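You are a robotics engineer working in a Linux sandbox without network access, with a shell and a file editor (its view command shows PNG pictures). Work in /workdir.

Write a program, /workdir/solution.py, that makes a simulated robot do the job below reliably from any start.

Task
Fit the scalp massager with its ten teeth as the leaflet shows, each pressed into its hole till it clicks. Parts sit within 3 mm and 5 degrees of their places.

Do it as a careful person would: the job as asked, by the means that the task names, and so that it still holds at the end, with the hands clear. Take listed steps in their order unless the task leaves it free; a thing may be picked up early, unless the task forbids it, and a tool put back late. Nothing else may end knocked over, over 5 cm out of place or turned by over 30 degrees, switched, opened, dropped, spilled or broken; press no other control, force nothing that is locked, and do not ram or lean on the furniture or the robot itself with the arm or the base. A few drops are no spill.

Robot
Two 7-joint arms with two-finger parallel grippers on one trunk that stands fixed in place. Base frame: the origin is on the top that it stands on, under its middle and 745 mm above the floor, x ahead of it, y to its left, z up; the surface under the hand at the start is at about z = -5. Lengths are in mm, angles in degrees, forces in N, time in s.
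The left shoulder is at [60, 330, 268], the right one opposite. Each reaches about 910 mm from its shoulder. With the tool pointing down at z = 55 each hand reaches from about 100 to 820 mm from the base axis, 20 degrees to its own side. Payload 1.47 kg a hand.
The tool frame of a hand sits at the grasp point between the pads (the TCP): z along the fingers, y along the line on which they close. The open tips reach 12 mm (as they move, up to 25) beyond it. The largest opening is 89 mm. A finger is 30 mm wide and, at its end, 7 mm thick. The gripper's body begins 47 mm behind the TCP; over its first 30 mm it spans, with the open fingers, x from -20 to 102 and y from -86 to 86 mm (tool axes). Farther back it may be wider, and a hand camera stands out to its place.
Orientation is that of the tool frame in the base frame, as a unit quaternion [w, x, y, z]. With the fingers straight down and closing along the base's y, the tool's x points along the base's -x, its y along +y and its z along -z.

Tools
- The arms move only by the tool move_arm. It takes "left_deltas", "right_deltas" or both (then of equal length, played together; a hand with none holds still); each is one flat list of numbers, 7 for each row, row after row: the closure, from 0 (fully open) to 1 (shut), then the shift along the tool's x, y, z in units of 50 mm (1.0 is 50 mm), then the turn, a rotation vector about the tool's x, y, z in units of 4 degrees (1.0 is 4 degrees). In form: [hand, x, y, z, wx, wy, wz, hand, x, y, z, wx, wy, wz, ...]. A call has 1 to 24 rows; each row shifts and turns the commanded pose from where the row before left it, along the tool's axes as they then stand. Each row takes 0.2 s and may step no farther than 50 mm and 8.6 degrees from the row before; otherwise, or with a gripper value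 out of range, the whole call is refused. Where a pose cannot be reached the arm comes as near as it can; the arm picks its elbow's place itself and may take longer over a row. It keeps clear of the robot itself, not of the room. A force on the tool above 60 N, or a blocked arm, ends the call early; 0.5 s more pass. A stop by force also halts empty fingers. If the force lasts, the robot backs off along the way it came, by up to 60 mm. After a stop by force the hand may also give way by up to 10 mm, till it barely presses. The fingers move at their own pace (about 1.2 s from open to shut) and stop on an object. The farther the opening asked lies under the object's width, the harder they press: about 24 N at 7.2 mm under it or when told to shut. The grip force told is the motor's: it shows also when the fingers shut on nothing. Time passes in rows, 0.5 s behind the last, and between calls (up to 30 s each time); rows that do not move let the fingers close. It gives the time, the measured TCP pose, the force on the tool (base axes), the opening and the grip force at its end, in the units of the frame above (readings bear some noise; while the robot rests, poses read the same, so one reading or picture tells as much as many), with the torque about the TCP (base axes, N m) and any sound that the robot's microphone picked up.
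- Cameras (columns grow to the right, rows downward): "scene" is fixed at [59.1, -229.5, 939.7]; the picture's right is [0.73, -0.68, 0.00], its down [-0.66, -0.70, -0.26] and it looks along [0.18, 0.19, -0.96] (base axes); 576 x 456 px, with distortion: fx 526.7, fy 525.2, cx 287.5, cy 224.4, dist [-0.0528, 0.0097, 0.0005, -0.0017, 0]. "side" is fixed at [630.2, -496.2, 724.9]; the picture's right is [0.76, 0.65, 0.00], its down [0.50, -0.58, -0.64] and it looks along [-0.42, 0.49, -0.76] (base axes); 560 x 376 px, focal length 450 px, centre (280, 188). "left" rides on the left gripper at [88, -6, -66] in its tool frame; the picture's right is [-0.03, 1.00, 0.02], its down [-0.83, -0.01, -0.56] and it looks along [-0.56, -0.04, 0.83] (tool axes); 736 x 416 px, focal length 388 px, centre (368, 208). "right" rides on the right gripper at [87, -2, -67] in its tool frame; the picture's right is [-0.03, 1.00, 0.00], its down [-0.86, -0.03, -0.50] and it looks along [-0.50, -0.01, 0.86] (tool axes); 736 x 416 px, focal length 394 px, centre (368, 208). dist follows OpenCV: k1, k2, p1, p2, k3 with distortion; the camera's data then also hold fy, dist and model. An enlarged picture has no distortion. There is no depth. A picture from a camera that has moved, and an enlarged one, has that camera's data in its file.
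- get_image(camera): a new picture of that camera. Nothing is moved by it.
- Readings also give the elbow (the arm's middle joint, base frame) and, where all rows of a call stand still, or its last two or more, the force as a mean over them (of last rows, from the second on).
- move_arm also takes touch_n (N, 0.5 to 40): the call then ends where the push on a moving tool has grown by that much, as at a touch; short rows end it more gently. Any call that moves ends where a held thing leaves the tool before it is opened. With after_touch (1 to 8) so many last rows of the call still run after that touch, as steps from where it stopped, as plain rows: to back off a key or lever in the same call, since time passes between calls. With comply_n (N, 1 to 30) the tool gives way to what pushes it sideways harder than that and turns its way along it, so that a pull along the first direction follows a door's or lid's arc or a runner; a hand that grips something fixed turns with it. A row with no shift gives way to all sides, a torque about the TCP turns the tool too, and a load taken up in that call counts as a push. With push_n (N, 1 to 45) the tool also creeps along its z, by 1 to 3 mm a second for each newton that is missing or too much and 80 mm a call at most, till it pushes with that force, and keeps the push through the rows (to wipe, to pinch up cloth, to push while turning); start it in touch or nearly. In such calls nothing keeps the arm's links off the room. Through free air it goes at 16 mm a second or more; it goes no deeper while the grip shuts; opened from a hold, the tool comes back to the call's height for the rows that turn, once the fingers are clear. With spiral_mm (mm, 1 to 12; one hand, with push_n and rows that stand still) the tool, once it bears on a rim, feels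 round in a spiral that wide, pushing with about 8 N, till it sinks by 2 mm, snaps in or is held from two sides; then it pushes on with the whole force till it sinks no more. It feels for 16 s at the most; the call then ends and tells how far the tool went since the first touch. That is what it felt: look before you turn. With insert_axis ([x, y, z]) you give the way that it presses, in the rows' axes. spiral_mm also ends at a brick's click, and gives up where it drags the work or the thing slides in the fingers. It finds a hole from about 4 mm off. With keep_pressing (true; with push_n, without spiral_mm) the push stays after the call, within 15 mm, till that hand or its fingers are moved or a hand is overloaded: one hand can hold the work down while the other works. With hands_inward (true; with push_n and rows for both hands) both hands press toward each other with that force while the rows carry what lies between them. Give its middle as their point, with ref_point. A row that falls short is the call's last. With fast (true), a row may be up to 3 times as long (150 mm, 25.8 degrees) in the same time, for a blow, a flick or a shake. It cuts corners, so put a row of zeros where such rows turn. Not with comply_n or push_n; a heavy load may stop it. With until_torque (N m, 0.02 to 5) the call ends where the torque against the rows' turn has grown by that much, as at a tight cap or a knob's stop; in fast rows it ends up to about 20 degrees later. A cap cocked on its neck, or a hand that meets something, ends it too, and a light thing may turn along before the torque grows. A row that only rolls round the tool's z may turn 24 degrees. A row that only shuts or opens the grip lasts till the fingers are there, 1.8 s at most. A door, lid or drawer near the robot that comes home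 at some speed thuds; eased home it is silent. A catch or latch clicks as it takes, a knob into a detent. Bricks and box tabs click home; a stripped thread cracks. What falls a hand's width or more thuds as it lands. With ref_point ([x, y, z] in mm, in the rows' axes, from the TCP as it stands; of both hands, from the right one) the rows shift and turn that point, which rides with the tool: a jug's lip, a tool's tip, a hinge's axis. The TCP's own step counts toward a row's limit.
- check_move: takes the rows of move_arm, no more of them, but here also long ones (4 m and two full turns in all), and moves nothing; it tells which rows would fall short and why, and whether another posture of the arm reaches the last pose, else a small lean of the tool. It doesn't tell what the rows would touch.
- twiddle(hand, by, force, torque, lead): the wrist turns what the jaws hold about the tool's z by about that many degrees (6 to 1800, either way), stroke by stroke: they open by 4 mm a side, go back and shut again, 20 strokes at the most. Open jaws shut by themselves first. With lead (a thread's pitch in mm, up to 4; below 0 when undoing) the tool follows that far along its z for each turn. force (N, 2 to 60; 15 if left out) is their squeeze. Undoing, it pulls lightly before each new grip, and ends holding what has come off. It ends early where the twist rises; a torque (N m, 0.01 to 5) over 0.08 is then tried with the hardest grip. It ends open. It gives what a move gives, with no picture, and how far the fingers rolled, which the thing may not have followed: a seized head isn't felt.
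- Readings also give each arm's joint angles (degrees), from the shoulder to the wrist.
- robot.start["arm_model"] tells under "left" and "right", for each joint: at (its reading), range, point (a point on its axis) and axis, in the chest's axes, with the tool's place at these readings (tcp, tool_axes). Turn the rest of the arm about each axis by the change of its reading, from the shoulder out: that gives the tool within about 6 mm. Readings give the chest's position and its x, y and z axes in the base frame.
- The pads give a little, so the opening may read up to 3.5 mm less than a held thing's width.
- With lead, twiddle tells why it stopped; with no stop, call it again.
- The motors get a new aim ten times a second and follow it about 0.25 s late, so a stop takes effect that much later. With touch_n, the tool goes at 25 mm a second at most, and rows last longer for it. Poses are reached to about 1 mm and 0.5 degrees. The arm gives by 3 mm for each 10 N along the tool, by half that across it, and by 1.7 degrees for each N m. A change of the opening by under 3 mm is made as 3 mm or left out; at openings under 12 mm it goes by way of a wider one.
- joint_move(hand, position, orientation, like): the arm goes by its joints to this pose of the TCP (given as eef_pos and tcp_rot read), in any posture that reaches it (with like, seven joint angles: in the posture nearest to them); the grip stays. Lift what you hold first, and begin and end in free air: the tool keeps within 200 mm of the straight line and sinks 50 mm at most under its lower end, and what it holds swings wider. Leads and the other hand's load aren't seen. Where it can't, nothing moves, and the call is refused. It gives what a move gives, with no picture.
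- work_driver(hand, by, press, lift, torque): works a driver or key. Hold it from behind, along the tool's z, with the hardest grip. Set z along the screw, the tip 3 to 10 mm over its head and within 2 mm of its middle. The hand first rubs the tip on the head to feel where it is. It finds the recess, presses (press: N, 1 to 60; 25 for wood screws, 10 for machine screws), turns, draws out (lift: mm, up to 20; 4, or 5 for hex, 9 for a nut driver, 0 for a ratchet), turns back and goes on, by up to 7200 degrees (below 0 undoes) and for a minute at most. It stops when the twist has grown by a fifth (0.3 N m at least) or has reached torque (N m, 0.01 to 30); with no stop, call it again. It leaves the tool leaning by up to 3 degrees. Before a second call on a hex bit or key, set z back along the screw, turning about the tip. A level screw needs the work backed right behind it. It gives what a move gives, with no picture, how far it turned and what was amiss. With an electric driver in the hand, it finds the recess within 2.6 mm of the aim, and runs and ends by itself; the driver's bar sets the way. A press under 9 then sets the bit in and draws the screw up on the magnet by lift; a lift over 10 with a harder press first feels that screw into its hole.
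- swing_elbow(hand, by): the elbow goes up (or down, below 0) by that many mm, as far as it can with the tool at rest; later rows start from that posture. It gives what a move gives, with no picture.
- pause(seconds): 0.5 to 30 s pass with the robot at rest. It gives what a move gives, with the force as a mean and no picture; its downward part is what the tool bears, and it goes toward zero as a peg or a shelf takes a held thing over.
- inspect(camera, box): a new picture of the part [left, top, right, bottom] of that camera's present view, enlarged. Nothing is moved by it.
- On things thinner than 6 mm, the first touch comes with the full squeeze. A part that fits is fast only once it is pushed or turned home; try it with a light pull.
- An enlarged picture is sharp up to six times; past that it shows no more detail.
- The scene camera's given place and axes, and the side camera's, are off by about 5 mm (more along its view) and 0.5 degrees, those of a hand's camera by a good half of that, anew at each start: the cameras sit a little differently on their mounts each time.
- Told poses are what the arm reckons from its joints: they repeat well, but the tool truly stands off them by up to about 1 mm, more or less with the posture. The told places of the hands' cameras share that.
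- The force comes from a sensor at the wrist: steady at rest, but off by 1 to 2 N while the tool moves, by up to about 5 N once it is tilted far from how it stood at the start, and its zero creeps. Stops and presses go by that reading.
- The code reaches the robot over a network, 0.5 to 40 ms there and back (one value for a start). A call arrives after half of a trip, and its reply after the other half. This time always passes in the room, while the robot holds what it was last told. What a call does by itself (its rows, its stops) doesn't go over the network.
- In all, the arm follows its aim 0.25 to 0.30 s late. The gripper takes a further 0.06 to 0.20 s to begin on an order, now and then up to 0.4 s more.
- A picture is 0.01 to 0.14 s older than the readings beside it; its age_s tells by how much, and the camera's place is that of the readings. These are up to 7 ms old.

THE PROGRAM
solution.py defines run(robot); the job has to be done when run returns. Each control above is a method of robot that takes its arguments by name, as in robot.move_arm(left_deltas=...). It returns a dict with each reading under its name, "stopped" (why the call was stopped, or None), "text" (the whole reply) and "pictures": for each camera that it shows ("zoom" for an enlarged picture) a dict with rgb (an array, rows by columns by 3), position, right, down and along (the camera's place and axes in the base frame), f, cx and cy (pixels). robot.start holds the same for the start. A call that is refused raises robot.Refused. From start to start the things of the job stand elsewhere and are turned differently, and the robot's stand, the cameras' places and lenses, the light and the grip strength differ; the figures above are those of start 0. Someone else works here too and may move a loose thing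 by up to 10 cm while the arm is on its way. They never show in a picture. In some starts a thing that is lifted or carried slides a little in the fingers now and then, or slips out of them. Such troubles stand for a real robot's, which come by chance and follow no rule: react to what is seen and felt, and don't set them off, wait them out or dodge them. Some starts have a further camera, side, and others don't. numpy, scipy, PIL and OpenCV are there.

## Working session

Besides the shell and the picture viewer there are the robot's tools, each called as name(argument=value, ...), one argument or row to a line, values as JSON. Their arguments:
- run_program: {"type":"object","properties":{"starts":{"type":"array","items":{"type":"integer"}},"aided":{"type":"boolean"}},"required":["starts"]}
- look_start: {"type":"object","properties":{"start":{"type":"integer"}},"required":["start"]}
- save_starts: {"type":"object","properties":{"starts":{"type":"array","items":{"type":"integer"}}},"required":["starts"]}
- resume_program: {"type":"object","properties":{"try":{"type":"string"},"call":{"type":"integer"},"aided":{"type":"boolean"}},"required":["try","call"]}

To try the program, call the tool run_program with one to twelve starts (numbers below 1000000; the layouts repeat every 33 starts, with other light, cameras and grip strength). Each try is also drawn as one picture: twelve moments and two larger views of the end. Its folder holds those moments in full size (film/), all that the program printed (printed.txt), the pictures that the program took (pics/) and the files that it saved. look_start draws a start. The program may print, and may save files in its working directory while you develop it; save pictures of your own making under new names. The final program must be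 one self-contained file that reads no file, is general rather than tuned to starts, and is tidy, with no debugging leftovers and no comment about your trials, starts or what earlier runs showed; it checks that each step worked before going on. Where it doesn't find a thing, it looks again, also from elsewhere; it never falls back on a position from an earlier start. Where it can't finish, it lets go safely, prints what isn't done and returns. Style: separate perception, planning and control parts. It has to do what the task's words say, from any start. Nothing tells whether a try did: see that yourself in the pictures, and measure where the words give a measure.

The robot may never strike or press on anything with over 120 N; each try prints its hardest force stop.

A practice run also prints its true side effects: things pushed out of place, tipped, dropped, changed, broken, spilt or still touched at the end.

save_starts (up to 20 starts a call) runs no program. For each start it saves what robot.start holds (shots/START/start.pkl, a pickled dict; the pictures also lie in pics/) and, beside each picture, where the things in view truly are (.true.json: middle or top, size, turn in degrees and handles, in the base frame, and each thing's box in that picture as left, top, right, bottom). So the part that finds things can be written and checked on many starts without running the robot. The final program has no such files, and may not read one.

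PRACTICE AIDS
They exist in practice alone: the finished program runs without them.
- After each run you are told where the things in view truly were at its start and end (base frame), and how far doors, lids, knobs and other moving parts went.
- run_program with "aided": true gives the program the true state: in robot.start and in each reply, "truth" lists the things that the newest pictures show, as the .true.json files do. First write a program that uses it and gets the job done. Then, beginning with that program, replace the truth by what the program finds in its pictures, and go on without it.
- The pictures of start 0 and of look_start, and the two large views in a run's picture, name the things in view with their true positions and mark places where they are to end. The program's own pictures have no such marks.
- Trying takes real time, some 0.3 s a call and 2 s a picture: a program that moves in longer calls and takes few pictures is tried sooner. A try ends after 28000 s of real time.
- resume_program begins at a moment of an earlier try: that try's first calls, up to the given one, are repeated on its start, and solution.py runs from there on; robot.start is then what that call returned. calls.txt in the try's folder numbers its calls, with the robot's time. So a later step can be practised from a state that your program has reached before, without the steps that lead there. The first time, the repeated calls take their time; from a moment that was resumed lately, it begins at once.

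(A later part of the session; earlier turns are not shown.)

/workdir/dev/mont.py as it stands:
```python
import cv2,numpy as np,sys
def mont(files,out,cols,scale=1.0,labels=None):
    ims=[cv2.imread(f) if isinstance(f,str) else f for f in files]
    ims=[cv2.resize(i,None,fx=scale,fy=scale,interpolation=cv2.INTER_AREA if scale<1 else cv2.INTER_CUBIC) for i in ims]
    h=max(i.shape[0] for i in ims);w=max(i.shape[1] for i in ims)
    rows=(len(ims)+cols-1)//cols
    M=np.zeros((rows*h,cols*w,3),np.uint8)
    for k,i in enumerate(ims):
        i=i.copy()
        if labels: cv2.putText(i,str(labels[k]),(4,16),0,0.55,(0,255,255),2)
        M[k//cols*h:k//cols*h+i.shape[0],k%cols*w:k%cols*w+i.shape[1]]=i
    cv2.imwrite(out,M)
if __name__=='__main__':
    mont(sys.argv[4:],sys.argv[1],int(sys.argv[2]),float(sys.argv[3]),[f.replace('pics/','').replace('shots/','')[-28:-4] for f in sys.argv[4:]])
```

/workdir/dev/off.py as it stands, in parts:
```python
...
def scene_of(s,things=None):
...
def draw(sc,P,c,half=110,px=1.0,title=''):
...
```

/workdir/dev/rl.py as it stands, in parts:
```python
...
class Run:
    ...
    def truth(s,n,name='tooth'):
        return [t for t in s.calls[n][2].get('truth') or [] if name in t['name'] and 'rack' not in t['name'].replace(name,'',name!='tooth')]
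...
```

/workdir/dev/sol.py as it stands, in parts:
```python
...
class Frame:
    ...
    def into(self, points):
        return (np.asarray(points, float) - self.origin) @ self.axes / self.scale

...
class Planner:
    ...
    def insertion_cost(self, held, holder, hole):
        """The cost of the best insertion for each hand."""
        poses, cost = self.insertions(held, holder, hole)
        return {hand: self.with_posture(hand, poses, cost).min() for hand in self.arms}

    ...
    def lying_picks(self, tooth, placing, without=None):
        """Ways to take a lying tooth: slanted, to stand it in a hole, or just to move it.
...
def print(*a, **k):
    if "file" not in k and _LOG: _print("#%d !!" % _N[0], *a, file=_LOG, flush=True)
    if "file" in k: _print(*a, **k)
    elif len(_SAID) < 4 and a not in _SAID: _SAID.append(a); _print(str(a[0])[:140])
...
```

```bash
cd /workdir; cut -c1-170 runs/016_start18/log.txt | head -40; python3 - <<'E'
import sys; sys.path.insert(0,'dev')
from rl import *
r=Run('16_18')
for n,(c,k,rep) in enumerate(r.calls[:26]):
    if 'left_eef_pos' in rep:
        print(n,c,[a[:5] for a in k if 'deltas' in a], 'L',np.array(rep['left_eef_pos']).round(),np.array(rep['left_joint angles']).round(),'R',np.array(rep['right_eef_pos']).round(),np.array(rep['right_joint angles']).round())
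for n in (16,20,): print(r.calls[n][2]['text'][:600])
E
```

```text
#0 fingers right 0.908 [-2.6 -2.0 3.6]
#0 fingers left 0.395 [6.0 -3.1 -1.11]
#0 first 0.899 [210.0 155.0 15.0] 1.5
#0 option Option right 0.293 [262.1 132.3 159.6 315.0 21.2 21.2] None  
#3 fingers right 0.863 [-2.6 -2.1 3.7]
#3 massager [213.0 146.4 15.0] -100.7 1.05 [0.618 0.881]
#3 option Option right 0.438 [272.4 118.9 84.2 300.0 26.0 15.0] None  
#6 option Option right 0.911 [249.6 173.0 101.7 315.0 10.6 10.6] None  
#9 measured [212.0 145.9 10.6] -100.7 1.07 [0.657 0.833 0.588 0.825]
#11 option Option left 0.575 [192.6 -48.5 172.3 210.0 0 0] None  
#16 !! Trying again: the left arm fell short of its goal.
#18 option Option left 0.538 [198.3 -76.2 172.3 165.0 0 0] None  
#20   stopped stopped in row 5 (right hand): the force on the tool passed its limit at 69 N (the readings are from after the stop) (hand on the other arm); the commanded 
#20 !! Trying again: the left arm was stopped on its way (stopped in row 5 (right hand): the force on the tool passed its limit at 69 N (the readings are from after the s
#22 option Option left 0.808 [162.6 -34.8 188.4 255.0 -14.5 3.9] None  
#24 !! Trying again: the right arm fell short of its goal.
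#26 option Option left 0.81 [162.6 -34.8 188.4 255.0 -14.5 3.9] None  
#28 elbow left 3 27 [73.0 93.4 22.3] [32.9 37.5 3.7] [0.1 -0.4 -0.5]
#29 Traceback (most recent call last):
  File "solution.py", line 2259, in run
    try: _run(spy)
         ~~~~^^^^^
  File "solution.py", line 2212, in run
    job.survey()
    ~~~~~~~~~~^^
  File "solution.py", line 1748, in survey
    self.persist(self.find_racks)
    ~~~~~~~~~~~~^^^^^^^^^^^^^^^^^
  File "solution.py", line 1760, in persist
    return step()
  File "solution.py", line 1844, in find_racks
    self.find_rack(hint)
    ~~~~~~~~~~~~~~^^^^^^
  File "solution.py", line 1851, in find_rack
    hand = self.aim(hint, 260, 28)
  File "solution.py", line 1711, in aim
    option = self.reach([option for hand in hands for option in self.planner.viewpoints(
        hand, rig.joints(hand), rig.mounts[hand], point, distance, slant, self.held(hand), unlike)])
  File "solution.py", line 1700, in reach
    if self.travel(hand, goal, hover):
0 start [] L [ 75. 730. 318.] [-84. -15.  -3. 118.  -1.  77.  93.] R [462.  19. 256.] [  31.   11.   11.   99.   -2.   70. -138.]
2 move_arm ['right'] L [ 75. 730. 318.] [-84. -15.  -3. 118.  -1.  77.  93.] R [262. 132. 159.] [  37.    9.   20.  123.   36.   48. -103.]
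5 move_arm ['right'] L [ 75. 730. 318.] [-84. -15.  -3. 118.  -1.  77.  93.] R [272. 119.  85.] [  37.   14.   22.  132.   48.   29. -104.]
8 move_arm ['right'] L [ 75. 730. 318.] [-84. -15.  -3. 118.  -1.  77.  93.] R [249. 173. 102.] [ 51.  20.  15. 117.  14.  40. -80.]
13 move_arm ['right'] L [ 75. 730. 318.] [-84. -15.  -3. 118.  -1.  77.  93.] R [422. -28. 350.] [ 37.  -1.   3.  98.   0.  83. -60.]
15 move_arm ['left_'] L [430. 174. 322.] [-32. -23.  45. 117.  16.  81.  84.] R [422. -28. 349.] [ 37.  -1.   3.  98.   0.  83. -60.]
16 move_arm ['left_'] L [329.  36. 321.] [-18. -30.  51. 117.  25.  83.  78.] R [423. -33. 350.] [ 36.  -2.   2. 100.   1.  82. -62.]
20 move_arm ['left_'] L [302.  13. 268.] [-12. -28.  51. 126.  30.  74.  65.] R [393. -52. 302.] [ 36.  -6.   3. 110.   0.  79. -65.]
24 move_arm ['right'] L [319.  24. 279.] [-12. -30.  47. 127.  32.  73.  64.] R [415. -36. 340.] [ 36.  -2.   4. 101.  -1.  83. -61.]
time: 24.9
left_eef_pos: [328.8, 36.1, 321.1]
left_tcp_rot: [0.011, 0.895, 0.446, -0.012]
left_contact_force: [2.8, 13.3, -2.3]
left_wrist_torque: [-0.93, 0.34, 0.88]
left_grip_width: 88.4
left_grasp_force: 0.0
left_joint angles: [-18.3, -29.7, 51.0, 117.4, 24.7, 82.8, 78.5]
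left_elbow: [-38.0, 255.0, 538.9]
right_eef_pos: [422.9, -33.2, 350.0]
right_tcp_rot: [-0.007, 0.639, 0.769, 0.008]
right_contact_force: [-3.0, -13.0, 1.8]
right_wrist_torque: [0.62, -0.12, 0.57]
right_grip_width: 88.9
right_grasp_force: 0.1
right_joint angles: [36.3, -2.5, 2.4, 99.9, 1.1, 81.8, -62.1]
right_elbow: [91.0, 
time: 27.2
left_eef_pos: [301.6, 12.8, 267.7]
left_tcp_rot: [0.039, 0.944, 0.324, -0.051]
left_contact_force: [0.6, -3.9, -5.5]
left_wrist_torque: [0.7, 0.36, -0.1]
left_grip_width: 88.9
left_grasp_force: 0.0
left_joint angles: [-11.6, -28.3, 50.8, 126.5, 30.2, 74.4, 64.7]
left_elbow: [-38.9, 268.0, 542.0]
right_eef_pos: [392.6, -51.8, 301.8]
right_tcp_rot: [-0.009, 0.613, 0.789, -0.032]
right_contact_force: [-1.3, -0.8, -2.3]
right_wrist_torque: [0.27, 0.3, 0.0]
right_grip_width: 88.9
right_grasp_force: 0.0
right_joint angles: [36.5, -5.7, 3.1, 110.3, 0.5, 79.1, -64.8]
right_elbow: [76.8, -31
```

```bash
cd /workdir; grep -h elbow runs/016_start*/log.txt | cut -c1-120 | head -30; grep -c elbow runs/016_start*/log.txt; awk -F'[# ]' '$2>=158 && $2<=172' runs/016_start13/log.txt | cut -c1-220; cat dev/t11.py; python3 dev/t11.py 16_13
```

```text
#15 elbow left 0 64 [-73.5 138.8 31.8] [-17.6 47.2 3.1] [-0.1 0.1 -0.3]
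#42 elbow left 39 61 [-37.4 -8.2 2.8] [-37.4 -8.2 2.8] [-0.1 0.3 -0.2]
#44 elbow left 0 23 [-93.0 -90.4 20.6] [-31.1 -37.5 3.1] [-0.344 0.134 0.059]
#59 elbow left 32 70 [2.2 -105.1 14.9] [5.2 -55.7 4.2] [-0.3 0.4 0]
#61 elbow left 1 44 [81.1 87.6 20.1] [40.6 37.4 4.9] [0.204 -0.019 0.616]
#63 elbow left 0 33 [174.8 35.3 60.1] [17.9 -1.3 3.5] [-0.001 0.335 0.551]
#65 elbow left 1 18 [93.8 -82.8 30.6] [29.0 -27.4 3.6] [0.25 0.125 -0.019]
#76 elbow left 1 26 [-108.5 38.5 18.1] [-61.7 19.4 4.7] [-0.597 -0.674 -0.2]
#78 elbow left 0 15 [-123.5 -40.9 29.0] [-46.8 -16.9 4.0] [-1.01 -0.561 -0.3]
#101 elbow left 35 54 [-43.6 -14.4 3.6] [-43.8 -13.9 3.5] [0 0 -0.3]
#103 elbow left 1 20 [-124.3 -22.2 24.9] [-54.3 -13.4 5.0] [0.09 0.174 -0.952]
#124 elbow left 36 61 [-42.4 -7.9 3.5] [-42.4 -6.8 3.2] [0 -0.1 -0.1]
#126 elbow left 1 26 [-67.4 -106.5 19.5] [-27.8 -53.6 4.6] [-0.344 0.266 0.514]
#128 elbow left 2 14 [-5.3 -121.7 15.9] [2.2 -64.8 4.2] [-0.399 -0.301 0.307]
#159 elbow right 1 49 [-21.7 -115.8 14.8] [-10.6 -77.4 6.0] [-0.043 0.229 -0.453]
#161 elbow right 0 38 [45.8 -193.1 56.8] [19.6 -41.8 4.1] [-0.479 0.561 -0.375]
#171 elbow right 35 49 [-63.7 25.0 9.6] [-43.7 16.5 4.9] [0.4 0 -0.1]
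#184 elbow right 1 17 [-116.0 45.6 36.9] [-44.4 17.1 5.2] [-0.5 0.3 0.5]
#258 elbow left 40 84 [4.8 -37.2 1.6] [4.8 -37.2 1.6] [0 0 0]
#260 elbow left 1 45 [79.7 98.7 22.3] [37.7 40.6 3.8] [0.148 0.351 0.271]
#298 elbow right 29 54 [11.1 35.0 1.8] [11.1 35.0 1.8] [0 0 0]
#300 elbow right 0 26 [96.6 -86.9 25.2] [36.7 -26.2 4.2] [-0.875 -0.398 0.457]
#339 elbow right 35 96 [24.8 50.0 3.8] [24.4 50.4 3.5] [0.2 0.2 0]
#341 elbow right 1 62 [47.6 -118.2 17.1] [29.4 -59.9 3.8] [0.294 -0.25 -0.909]
#364 elbow right 38 50 [-91.3 16.0 20.7] [-41.8 8.1 4.0] [0 0.1 0.3]
#417 elbow right 42 55 [3.4 22.6 0.746] [2.9 22.6 0.47] [0 0.1 -0.1]
#419 elbow right 1 14 [112.5 -56.8 25.5] [83.6 -39.1 13.6] [-0.08 0.035 0.255]
#428 elbow right 4 54 [102.0 -9.5 18.1] [46.8 -3.3 3.3] [-0.1 0 -0.4]
#490 elbow right 0 16 [-124.5 10.8 37.1] [-46.5 4.9 5.2] [-0.3 0.2 0.2]
#502 elbow right 1 12 [14.5 126.6 18.2] [13.3 52.9 5.1] [-2.3 -0.119 1.3]
runs/016_start10/log.txt:30
runs/016_start12/log.txt:4
runs/016_start13/log.txt:28
runs/016_start15/log.txt:10
runs/016_start18/log.txt:1
runs/016_start27/log.txt:8
runs/016_start4/log.txt:13
runs/016_start7/log.txt:4
#158   F [-0.7 -1.3 48.4] [-0.072 0.042 -0.179] 0
#159   F [-1.1 -2.0 50.6] [0.028 0.042 -0.179] 0
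#161 option Pick left 1.09 [164.9 -66.8 61.7 75.0 0 0] 24.0 [5.0 0 21.8] True
#163 elbow right 43 73 [60.6 -25.9 9.6] [44.5 -18.7 5.1] [-0.2 -0.1 -0.4]
#165 elbow right 0 27 [-38.1 68.8 10.5] [-24.4 45.1 4.5] [-0.45 -0.557 0.507]
#166   stopped stopped in row 3 (right hand): the arm was blocked (forearm on something outside); the commanded pose is now the measured one
#166 !! Hole 2 of the far row: the right arm was stopped on its way (stopped in row 3 (right hand): the arm was blocked (forearm on something outside); the commanded pose is now the measured one).
#166 option Pick left 1.09 [164.9 -66.8 61.7 75.0 0 0] 24.0 [5.0 0 21.8] True
#168 elbow right 0 23 [-25.6 55.1 6.0] [-22.7 49.9 4.9] [0.5 -0.5 0.3]
#169   stopped stopped in row 3 (right hand): the arm was blocked (forearm on something outside); the commanded pose is now the measured one
#169 !! Hole 2 of the far row: the right arm was stopped on its way (stopped in row 3 (right hand): the arm was blocked (forearm on something outside); the commanded pose is now the measured one).
#169 option Pick left 1.09 [164.9 -66.8 61.7 75.0 0 0] 24.0 [5.0 0 21.8] True
from rl import *
for run in sys.argv[1:]:
    R=Run(run); s=int(run.split('_')[1]); sc,P,st=scene_of(s); r=[k.frame.origin for k in sc.racks]; W=Frame.flat(*sc.work.origin,bearing(r[1]-r[0])); c0=0
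    print(run,'shoulder',W.into([60,-330,268]),W.yaw)
    for n,c in enumerate(R.calls):
        if c[2].get('stopped') and 'blocked' in c[2]['stopped'] and c0<4:
            c0+=1; r=c[2]; j=np.array(r['right_joint angles']); a=P.arms['right']
            print(n,j,'elbow',W.into(r['right_elbow']),'wrist',W.into(a.forward(j[None])[0][0,5]),'tcp',W.into(r['right_eef_pos']),'myIK',a.solve(pose_of(R.tool(n,'right'))[None])[0][0].round())
            if c0==1: print('   before',[cc[2]['right_joint angles'] for cc in R.calls[:n] if 'right_joint angles' in cc[2]][-1])
16_13 shoulder [ 480.5 -134.   268. ] -99.18053332929514
166 [  58.6  -20.6  -34.1  138.8  -13.2   59.  -107.7] elbow [ 549.8 -130.   558.1] wrist [338.6 127.6 446.8] tcp [286.4 183.7 199.9] myIK [  22.  -17.   -0.  139.    0.   58. -119.]
   before [62.5, -18.4, -32.1, 139.5, -11.9, 56.7, -108.4]
169 [  53.2  -20.1  -32.5  137.7  -12.7   60.4 -108.4] elbow [ 545.8 -136.6  558. ] wrist [354.4 138.2 452.8] tcp [310.2 197.9 205.2] myIK [  18.  -17.    0.  138.   -1.   59. -119.]
```

```bash
cd /workdir; grep -n -m1 "out of reach" runs/016_start4/log.txt; n=$(grep -n -m1 "out of reach" runs/016_start4/log.txt | cut -d: -f1); sed -n "$((n-62)),$((n-40))p" runs/016_start4/log.txt | cut -c1-230; echo; grep -v "  F " runs/016_start12/log.txt | awk -F'[# ]' '$2>=60' | cut -c1-200 | head -50
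```

```text
314:#496 !! Hole 1 of the near row: the tooth's top is out of reach.
#447   check right hand would fall short: row 6, 7, 8 (row 6: the arm would meet the other arm; short by 22.0 mm and 1.0 degrees; no clear posture reaches the last
#448   check right hand would fall short: row 6, 7, 8 (row 6: the arm would meet the other arm; short by 14.0 mm and 0.0 degrees; no clear posture reaches the last
#448 option Option right 1.5 [195.4 217.5 82.2 300.0 0 0] 0  
#449   check right hand would fall short: row 7, 8, 9, 10 (row 7: the arm would meet the other arm; short by 54.0 mm and 13.0 degrees; no clear posture reaches the
#450   check right hand would fall short: row 7, 8, 9, 10, 11 (row 7: the arm would meet the other arm; short by 42.0 mm and 10.0 degrees; no clear posture reaches
#451   check right hand would fall short: row 8, 9, 10, 11, 12, 13 (row 8: the arm would meet the other arm; short by 27.0 mm and 6.0 degrees; no clear posture rea
#452   check right hand would fall short: row 8, 9, 10, 11, 12, 13, 14 (row 8: the arm would meet the other arm; short by 11.0 mm and 2.0 degrees; no clear posture
#452 option Option right 1.7 [195.4 217.5 82.2 345.0 0 0] 0  
#453   check right hand would fall short: row 6, 7, 8 (row 6: the arm would meet the other arm; short by 5.0 mm and 2.0 degrees; no clear posture reaches the last 
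#454   check right hand would fall short: row 7, 8 (row 7: the arm would meet the other arm; short by 26.0 mm and 8.0 degrees; no clear posture reaches the last po
#455   check right hand would fall short: row 6, 7, 8 (row 6: the arm would meet the other arm; short by 12.0 mm and 4.0 degrees; no clear posture reaches the last
#456   check right hand would fall short: row 6, 7, 8 (row 6: the arm would meet the other arm; short by 9.0 mm and 3.0 degrees; no clear posture reaches the last 
#456 option Option right 1.7 [195.4 217.5 82.2 165.0 0 0] 0  
#457   check right hand would fall short: row 6, 7, 8 (row 6: the arm would meet the other arm; short by 5.0 mm and 1.0 degrees; no clear posture reaches the last 
#458   check right hand would fall short: row 7, 8 (row 7: the arm would meet the other arm; short by 26.0 mm and 4.0 degrees; no clear posture reaches the last po
#459   check right hand would fall short: row 6, 7, 8 (row 6: the arm would meet the other arm; short by 12.0 mm and 2.0 degrees; no clear posture reaches the last
#460   check right hand would fall short: row 6, 7, 8 (row 6: the arm would meet the other arm; short by 9.0 mm and 1.0 degrees; no clear posture reaches the last 
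#460 option Option right 1.8 [195.4 217.5 82.2 30.0 0 0] 0  
#461   check right hand would fall short: row 9, 10, 11 (row 9: the arm would meet the other arm; short by 9.0 mm and 4.0 degrees; no clear posture reaches the las
#462   check right hand would fall short: row 9, 10, 11 (row 9: the arm would meet the other arm; short by 6.0 mm and 3.0 degrees; no clear posture reaches the las
#463   check right hand would fall short: row 9, 10, 11 (row 9: the arm would meet the other arm; short by 9.0 mm and 4.0 degrees; no clear posture reaches the las
#464   check right hand would fall short: row 9, 10, 11 (row 9: the arm would meet the other arm; short by 6.0 mm and 3.0 degrees; no clear posture reaches the las
#464 option Option right 1.8 [195.4 217.5 82.2 120.0 0 0] 0  

#61 confirm [[372.3 32.3 0.949] 75.4 0.892 161]
#61 option Pick left 1.4 [377.7 53.1 21.8 75.4 -58.1 15.1] 24.0 [-12.8 0 19.8] True
#67 lying [[373.4 33.4 1.3] 75.0 0.878 170]
#70 ground -2.0 [-0.3 0.4 0.3]
#72 grip 9.5 10.3 [-0.4 0.6 -0.2] [0.334 -0.292 -0.785]
#73 option Option left 0.591 [252.1 -46.6 50.5 -6.7 -3.7 -30.9] None  
#79 held [3.8 0.114 46.0] [0.201 -0.263 0.376] [0.262 0.028 -0.158] 0.822 129
#80 sight [far 3] [272.1 -47.6 16.0] [-0.415 0.975 -0.264] [0.427 0.839] 303
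#82 held [3.8 0.09 46.1] [-0.015 -0.024 0.032] [0.092 0.032 -0.055] 0.848 129
#83 sight [far 3] [272.1 -47.3 15.9] [0.051 0.367 -0.1] [0.552 0.857] 323
#85 depth 8.0 [0.2 0.5 0.6] [-0.141 -0.628]
#87 option Option right 0.084 [272.1 -47.3 71.1 345.0 0 0] 0  
#89 elbow left 0 57 [184.8 47.0 67.4] [61.4 18.3 6.7] [1 -0.2 -0.4]
#94 sight [far 3] [272.9 -48.2 16.4] [0.83 -0.942 0.488] [0.129 0.832 0.471] 281
#96 top True [0.462 0.217 0.685]
#101   heard snap
#103 option Roll left 9.9 [232.6 45.5 30.2 88.0 0 0] 0  
#109 lying [[236.4 53.9 1.07] 177.3 0.889 143]
#112 crown -1.5 [-0.1 0.3 0.9]
#113 pre [-0.8 0.8 3.2]
#114 rolled [-0.255 -8.3 -1.3] [-1.6 0.4 3.9]
#116 confirm [[235.6 46.9 1.16] 175.1 0.815 126]
#116 !! Hole 3 of the near row: no short tooth is in reach.
#116 !! Hole 3 of the near row: no short tooth is in reach.
#116 !! Hole 3 of the near row: no short tooth is in reach.
#116 !! Hole 3 of the near row: no short tooth is in reach.
#116 !! Hole 3 of the near row: no short tooth is in reach.
#116 !! Hole 3 of the near row: no short tooth is in reach.
#116 !! Hole 3 of the near row: no short tooth is in reach.
#116 !! Hole 3 of the near row: no short tooth is in reach.
#116 !! Hole 3 of the near row: no short tooth is in reach.
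#116 !! Hole 3 of the near row: no short tooth is in reach.
#116 !! Hole 3 of the near row: no short tooth is in reach.
#116 !! Hole 3 of the near row: no short tooth is in reach.
#116 !! Hole 3 of the near row: no short tooth is in reach.
#116 real 164.8 cpu 23.5
```

```bash
cd /workdir; grep -v "  F \|check" runs/016_start4/log.txt | awk -F'[# ]' '$2>=410 && $2<=500' | cut -c1-150 | head -40; python3 - <<'E'
import sys; sys.path.insert(0,'dev')
from rl import *
r=Run('16_4')
for n,(c,k,rep) in enumerate(r.calls[:500]):
    if 'left_eef_pos' in rep and n>410:
        print(n,c[:5],[a[:5] for a in k if 'deltas' in a], 'L',np.array(rep['left_eef_pos']).round(),np.array(rep['left_joint angles']).round(),'R',np.array(rep['right_eef_pos']).round(),np.array(rep['right_joint angles']).round())
print(r.calls[447][2]['text'][:700])
print(r.calls[0][2]['arm_model']['left'])
E
ls runs/016_start4/film | head -20
```

```text
#410   heard snap
#412 option Pick left 2.5 [241.2 308.0 65.1 165.0 6.2 23.2] 24.0 [0 0 21.8] True
#418 sight 4 [233.0 310.0 10.7] [0.341 -0.286 -0.169] [0.868 0.88 0.801] 233
#421 grip 9.2 9.9 [-0.3 0.5 0] [0.575 -0.089 -0.715]
#422 option Option left 1.3 [195.9 209.0 68.2 92.9 23.9 1.3] None  
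#425 held [17.4 0.535 61.5] [0.684 0.584 0.676] [-0.505 0.172 0.225] 0.859 115
#426 sight [near 1] [195.6 218.2 12.6] [0.196 -0.158 0.302] [0.913 0 0.918] 76
#428 held [17.2 0.554 61.6] [-0.183 0.019 0.141] [-0.026 -0.1 0.012] 0.469 115
#429 sight [near 1] [195.4 217.5 12.7] [-0.206 -0.751 0.117] [0.932 0 0.907] 59
#431 depth 8.2 [0.1 0.3 0.7] [-0.155 -0.518]
#433 option Option right 1.4 [195.4 217.5 82.2 255.0 0 0] 0  
#435 elbow left 46 73 [34.1 21.3 3.3] [33.9 21.9 3.1] [0 -0.1 -0.1]
#437 elbow left 1 28 [89.2 -89.3 16.5] [54.1 -46.9 4.9] [0.856 -1.2 0.371]
#439 elbow left 1 17 [123.8 -33.3 17.9] [52.1 -7.9 3.4] [1.6 -0.754 0.664]
#444 option Option right 1.5 [195.4 217.5 82.2 210.0 0 0] 0  
#448 option Option right 1.5 [195.4 217.5 82.2 300.0 0 0] 0  
#452 option Option right 1.7 [195.4 217.5 82.2 345.0 0 0] 0  
#456 option Option right 1.7 [195.4 217.5 82.2 165.0 0 0] 0  
#460 option Option right 1.8 [195.4 217.5 82.2 30.0 0 0] 0  
#464 option Option right 1.8 [195.4 217.5 82.2 120.0 0 0] 0  
#468 option Option right 1.5 [195.4 217.5 82.2 270.0 0 0] 0  
#472 option Option right 1.5 [195.4 217.5 82.2 225.0 0 0] 0  
#476 option Option right 1.6 [195.4 217.5 82.2 330.0 0 0] 0  
#480 option Option right 1.7 [195.4 217.5 82.2 180.0 0 0] 0  
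#484 option Option right 2.1 [195.4 217.5 82.2 45.0 0 0] 0  
#488 option Option right 1.8 [195.4 217.5 82.2 135.0 0 0] 0  
#492 option Option right 1.7 [195.4 217.5 82.2 0 0 0] 0  
#496 !! Hole 1 of the near row: the tooth's top is out of reach.
#496 option Option right 2.9 [195.4 217.5 82.2 90.0 0 0] 0  
#500 option Option right 1.5 [195.4 217.5 82.2 300.0 0 0] 0  
411 move_ ['right'] L [385. 387. 351.] [ 17. -31. -20. 123. -10.  86. -49.] R [225. 135.  82.] [ 49.  18.  22. 122. -10.  42.   3.]
412 move_ ['right'] L [385. 387. 351.] [ 17. -31. -20. 123. -10.  86. -49.] R [225. 136. 111.] [ 48.  14.  23. 121.  -8.  46.   2.]
414 move_ ['right'] L [385. 387. 351.] [ 17. -31. -20. 123. -10.  86. -49.] R [421. -28. 239.] [ 30.  -0.   9. 116.   0.  65.  -1.]
416 move_ ['left_'] L [241. 307. 103.] [ 13. -26.  -3. 162.  -4.  67.  -3.] R [420. -28. 239.] [ 30.  -0.   9. 116.   0.  65.  -1.]
417 move_ ['left_'] L [241. 307. 103.] [ 13. -26.  -3. 162.  -4.  67.  -3.] R [420. -28. 239.] [ 30.  -0.  10. 116.   0.  65.  -1.]
419 move_ ['left_'] L [241. 308.  87.] [ 13. -23.  -4. 163.  -4.  64.  -3.] R [420. -28. 239.] [ 30.  -0.  10. 116.   0.  65.  -1.]
420 move_ ['left_'] L [242. 308.  64.] [ 13. -18.  -4. 164.  -4.  58.  -2.] R [420. -28. 239.] [ 30.  -0.  10. 116.   0.  65.  -1.]
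421 move_ ['left_'] L [242. 308.  64.] [ 13. -18.  -4. 164.  -4.  58.  -2.] R [420. -28. 239.] [ 30.  -0.  10. 116.   0.  65.  -1.]
422 move_ ['left_'] L [242. 308.  89.] [ 13. -23.  -4. 163.  -4.  64.  -2.] R [420. -28. 239.] [ 30.  -0.  10. 116.   0.  65.  -1.]
424 move_ ['left_'] L [196. 208. 142.] [ 43. -37.  13. 163.  -5.  74. -32.] R [420. -28. 239.] [ 30.  -0.  10. 116.   0.  65.  -1.]
427 move_ ['left_'] L [196. 210.  90.] [ 42. -29.  15. 168.  -7.  61. -29.] R [420. -28. 239.] [ 30.  -0.  10. 116.   0.  65.  -1.]
430 move_ ['left_'] L [196. 209.  79.] [ 42. -27.  16. 168.  -7.  58. -27.] R [420. -28. 239.] [ 30.  -0.  10. 116.   0.  65.  -1.]
431 move_ ['left_'] L [196. 208.  68.] [ 41. -24.  16. 168.  -8.  55. -26.] R [420. -28. 239.] [ 30.  -0.  10. 116.   0.  65.  -1.]
432 move_ ['left_'] L [196. 208.  68.] [ 41. -24.  16. 168.  -8.  55. -26.] R [420. -28. 239.] [ 30.  -0.  10. 116.   0.  65.  -1.]
433 move_ ['left_'] L [196. 209. 108.] [ 43. -32.  15. 166.  -6.  66. -29.] R [420. -28. 239.] [ 30.  -0.  10. 116.   0.  65.  -1.]
435 swing [] L [196. 209. 107.] [ 43. -32.  15. 166.  -6.  66. -29.] R [420. -28. 239.] [ 30.  -0.  10. 116.   0.  65.  -1.]
436 move_ ['left_'] L [177. 530. 260.] [-27. -63. -18. 156. -24.  81.   9.] R [420. -28. 239.] [ 30.  -0.  10. 116.   0.  65.  -1.]
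437 swing [] L [177. 530. 260.] [-39. -60. -10. 156. -16.  78.   1.] R [420. -28. 239.] [ 30.  -0.  10. 116.   0.  65.  -1.]
438 move_ ['left_'] L [ 81. 573. 299.] [-54. -57. -19. 146. -18.  84.  11.] R [420. -28. 239.] [ 30.  -0.  10. 116.   0.  65.  -1.]
439 swing [] L [ 81. 573. 299.] [-72. -54.  -8. 147.  -8.  81.  -1.] R [420. -28. 239.] [ 30.  -0.  10. 116.   0.  65.  -1.]
440 move_ ['left_'] L [-68. 554. 351.] [-91. -46. -17. 132. -13.  92.  16.] R [420. -28. 239.] [ 30.  -0.  10. 116.   0.  65.  -1.]
right hand would fall short: row 6, 7, 8 (row 6: the arm would meet the other arm; short by 22.0 mm and 1.0 degrees; no clear posture reaches the last pose from here; it does with the tool turned by [13.0, 8.0, 0.0] degrees about the base axes)
{'at': [-83.08, -14.83, -5.15, 124.83, -1.45, 69.82, 92.35], 'range': [[-175.0, 175.0], [-116.0, 118.0], [-175.0, 175.0], [-3.0, 181.0], [-175.0, 175.0], [-95.0, 178.0], [-175.0, 175.0]], 'point': [[60.0, 330.0, 0.0], [60.0, 330.0, 0.0], [51.0, 255.5, 283.3], [52.4, 306.3, 296.7], [65.2, 654.4, 252.0], [65.2, 654.4, 252.0], [68.4, 730.5, 155.2]], 'axis': [[0.0, 0.0, -1.0], [-0.9927, 0.1205, 0.0], [0.0308, 0.2541, -0.9667], [-0.9992, 0.0339, -0.023], [-0.0397, -0.9386, 0.3428], [-0.9991, 0.0426, 0.0009], [0.0008, -0.0023, 1.0]], 'slides': [False, False, False, False, False, False, False], 'tcp': [68.3, 730.9, 5.4], 'tool_axes': [[-1.0, 0.0016, 0.0008], [0.0016, 1.0, 0.0023], [-0.0008, 0.0023, -1.0]]}
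00_0s.png
01_32s.png
02_59s.png
03_99s.png
04_144s.png
05_201s.png
06_258s.png
07_357s.png
08_491s.png
09_638s.png
10_708s.png
11_797s.png
```

```bash
cd /workdir; python3 - <<'E'
import sys; sys.path.insert(0,'dev')
from mont import *
mont([cv2.imread('runs/016_start4/film/%s.png'%n) for n in ('08_491s','10_708s')],'dev/m.png',2,1.3,['a','b'])
E
```

```text
(no output)
```

View /workdir/dev/m.png

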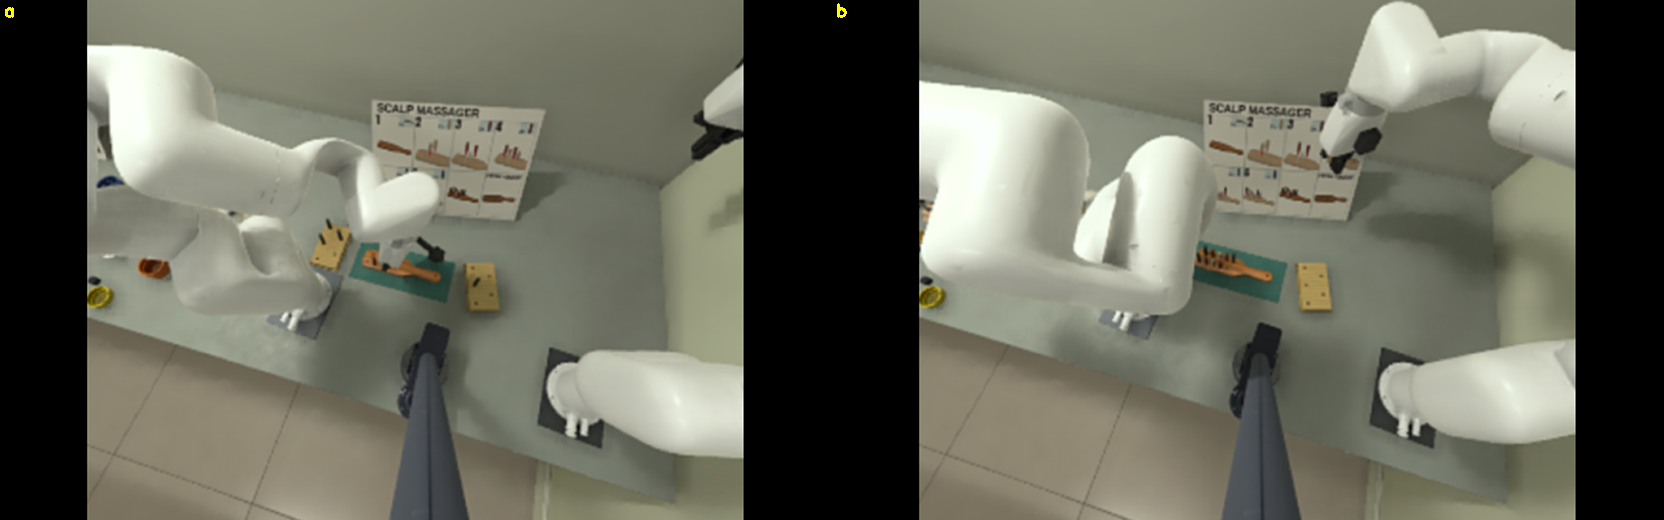

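```bash
cd /workdir; python3 - <<'E'
import sys; sys.path.insert(0,'dev')
from rl import *
ims=[];names=[]
import collections
H=collections.defaultdict(list)
for s in range(33):
    sc,P,st=scene_of(s)
    for t in truth(s):
        if 'tooth' not in t['name'] and 'centre' in t: H[t['name']].append(np.r_[sc.work.into(t['centre'])[:2],t['foot_top_z'][1] if 'foot_top_z' in t else 0])
    for t in sc.loose:
        pk=P.lying_picks(t,lambda held:P.insertion_cost(held,sc.massager,('near',3)))
        c=min([99]+[p.cost for p in pk])
        if c>4:
            ims.append(draw(sc,P,t.middle,90,1.5)); names.append('%d %s %.1f'%(s,t.kind[0],c))
for k,v in H.items(): print(k,len(v),np.min(v,0),np.max(v,0))
mont(ims,'dev/m.png',6,1,names)
E
```

```text
leaflet 33 [-123.1  185.6  240. ] [127.4 286.9 278. ]
wooden massager back 27 [0. 0. 9.] [ 0.  0. 20.]
green rubber mat 25 [ 0.5 -0.8 -6. ] [1.4 0.9 4. ]
muslin 24 [-519.9  -32.7    0. ] [-462.2   61.2    0. ]
small steel beaker 10 [-673.5 -146.5   44. ] [-593.8   -2.3   53. ]
orange rice basket 11 [-695.5 -187.1   30. ] [-580.8  -87.9   42. ]
teal soaking cup 4 [-782.3 -102.8   40. ] [-725.7  -33.6   42. ]
yellow coarse sieve 8 [-710.1 -298.9   14. ] [-595.8 -218.6   25. ]
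```

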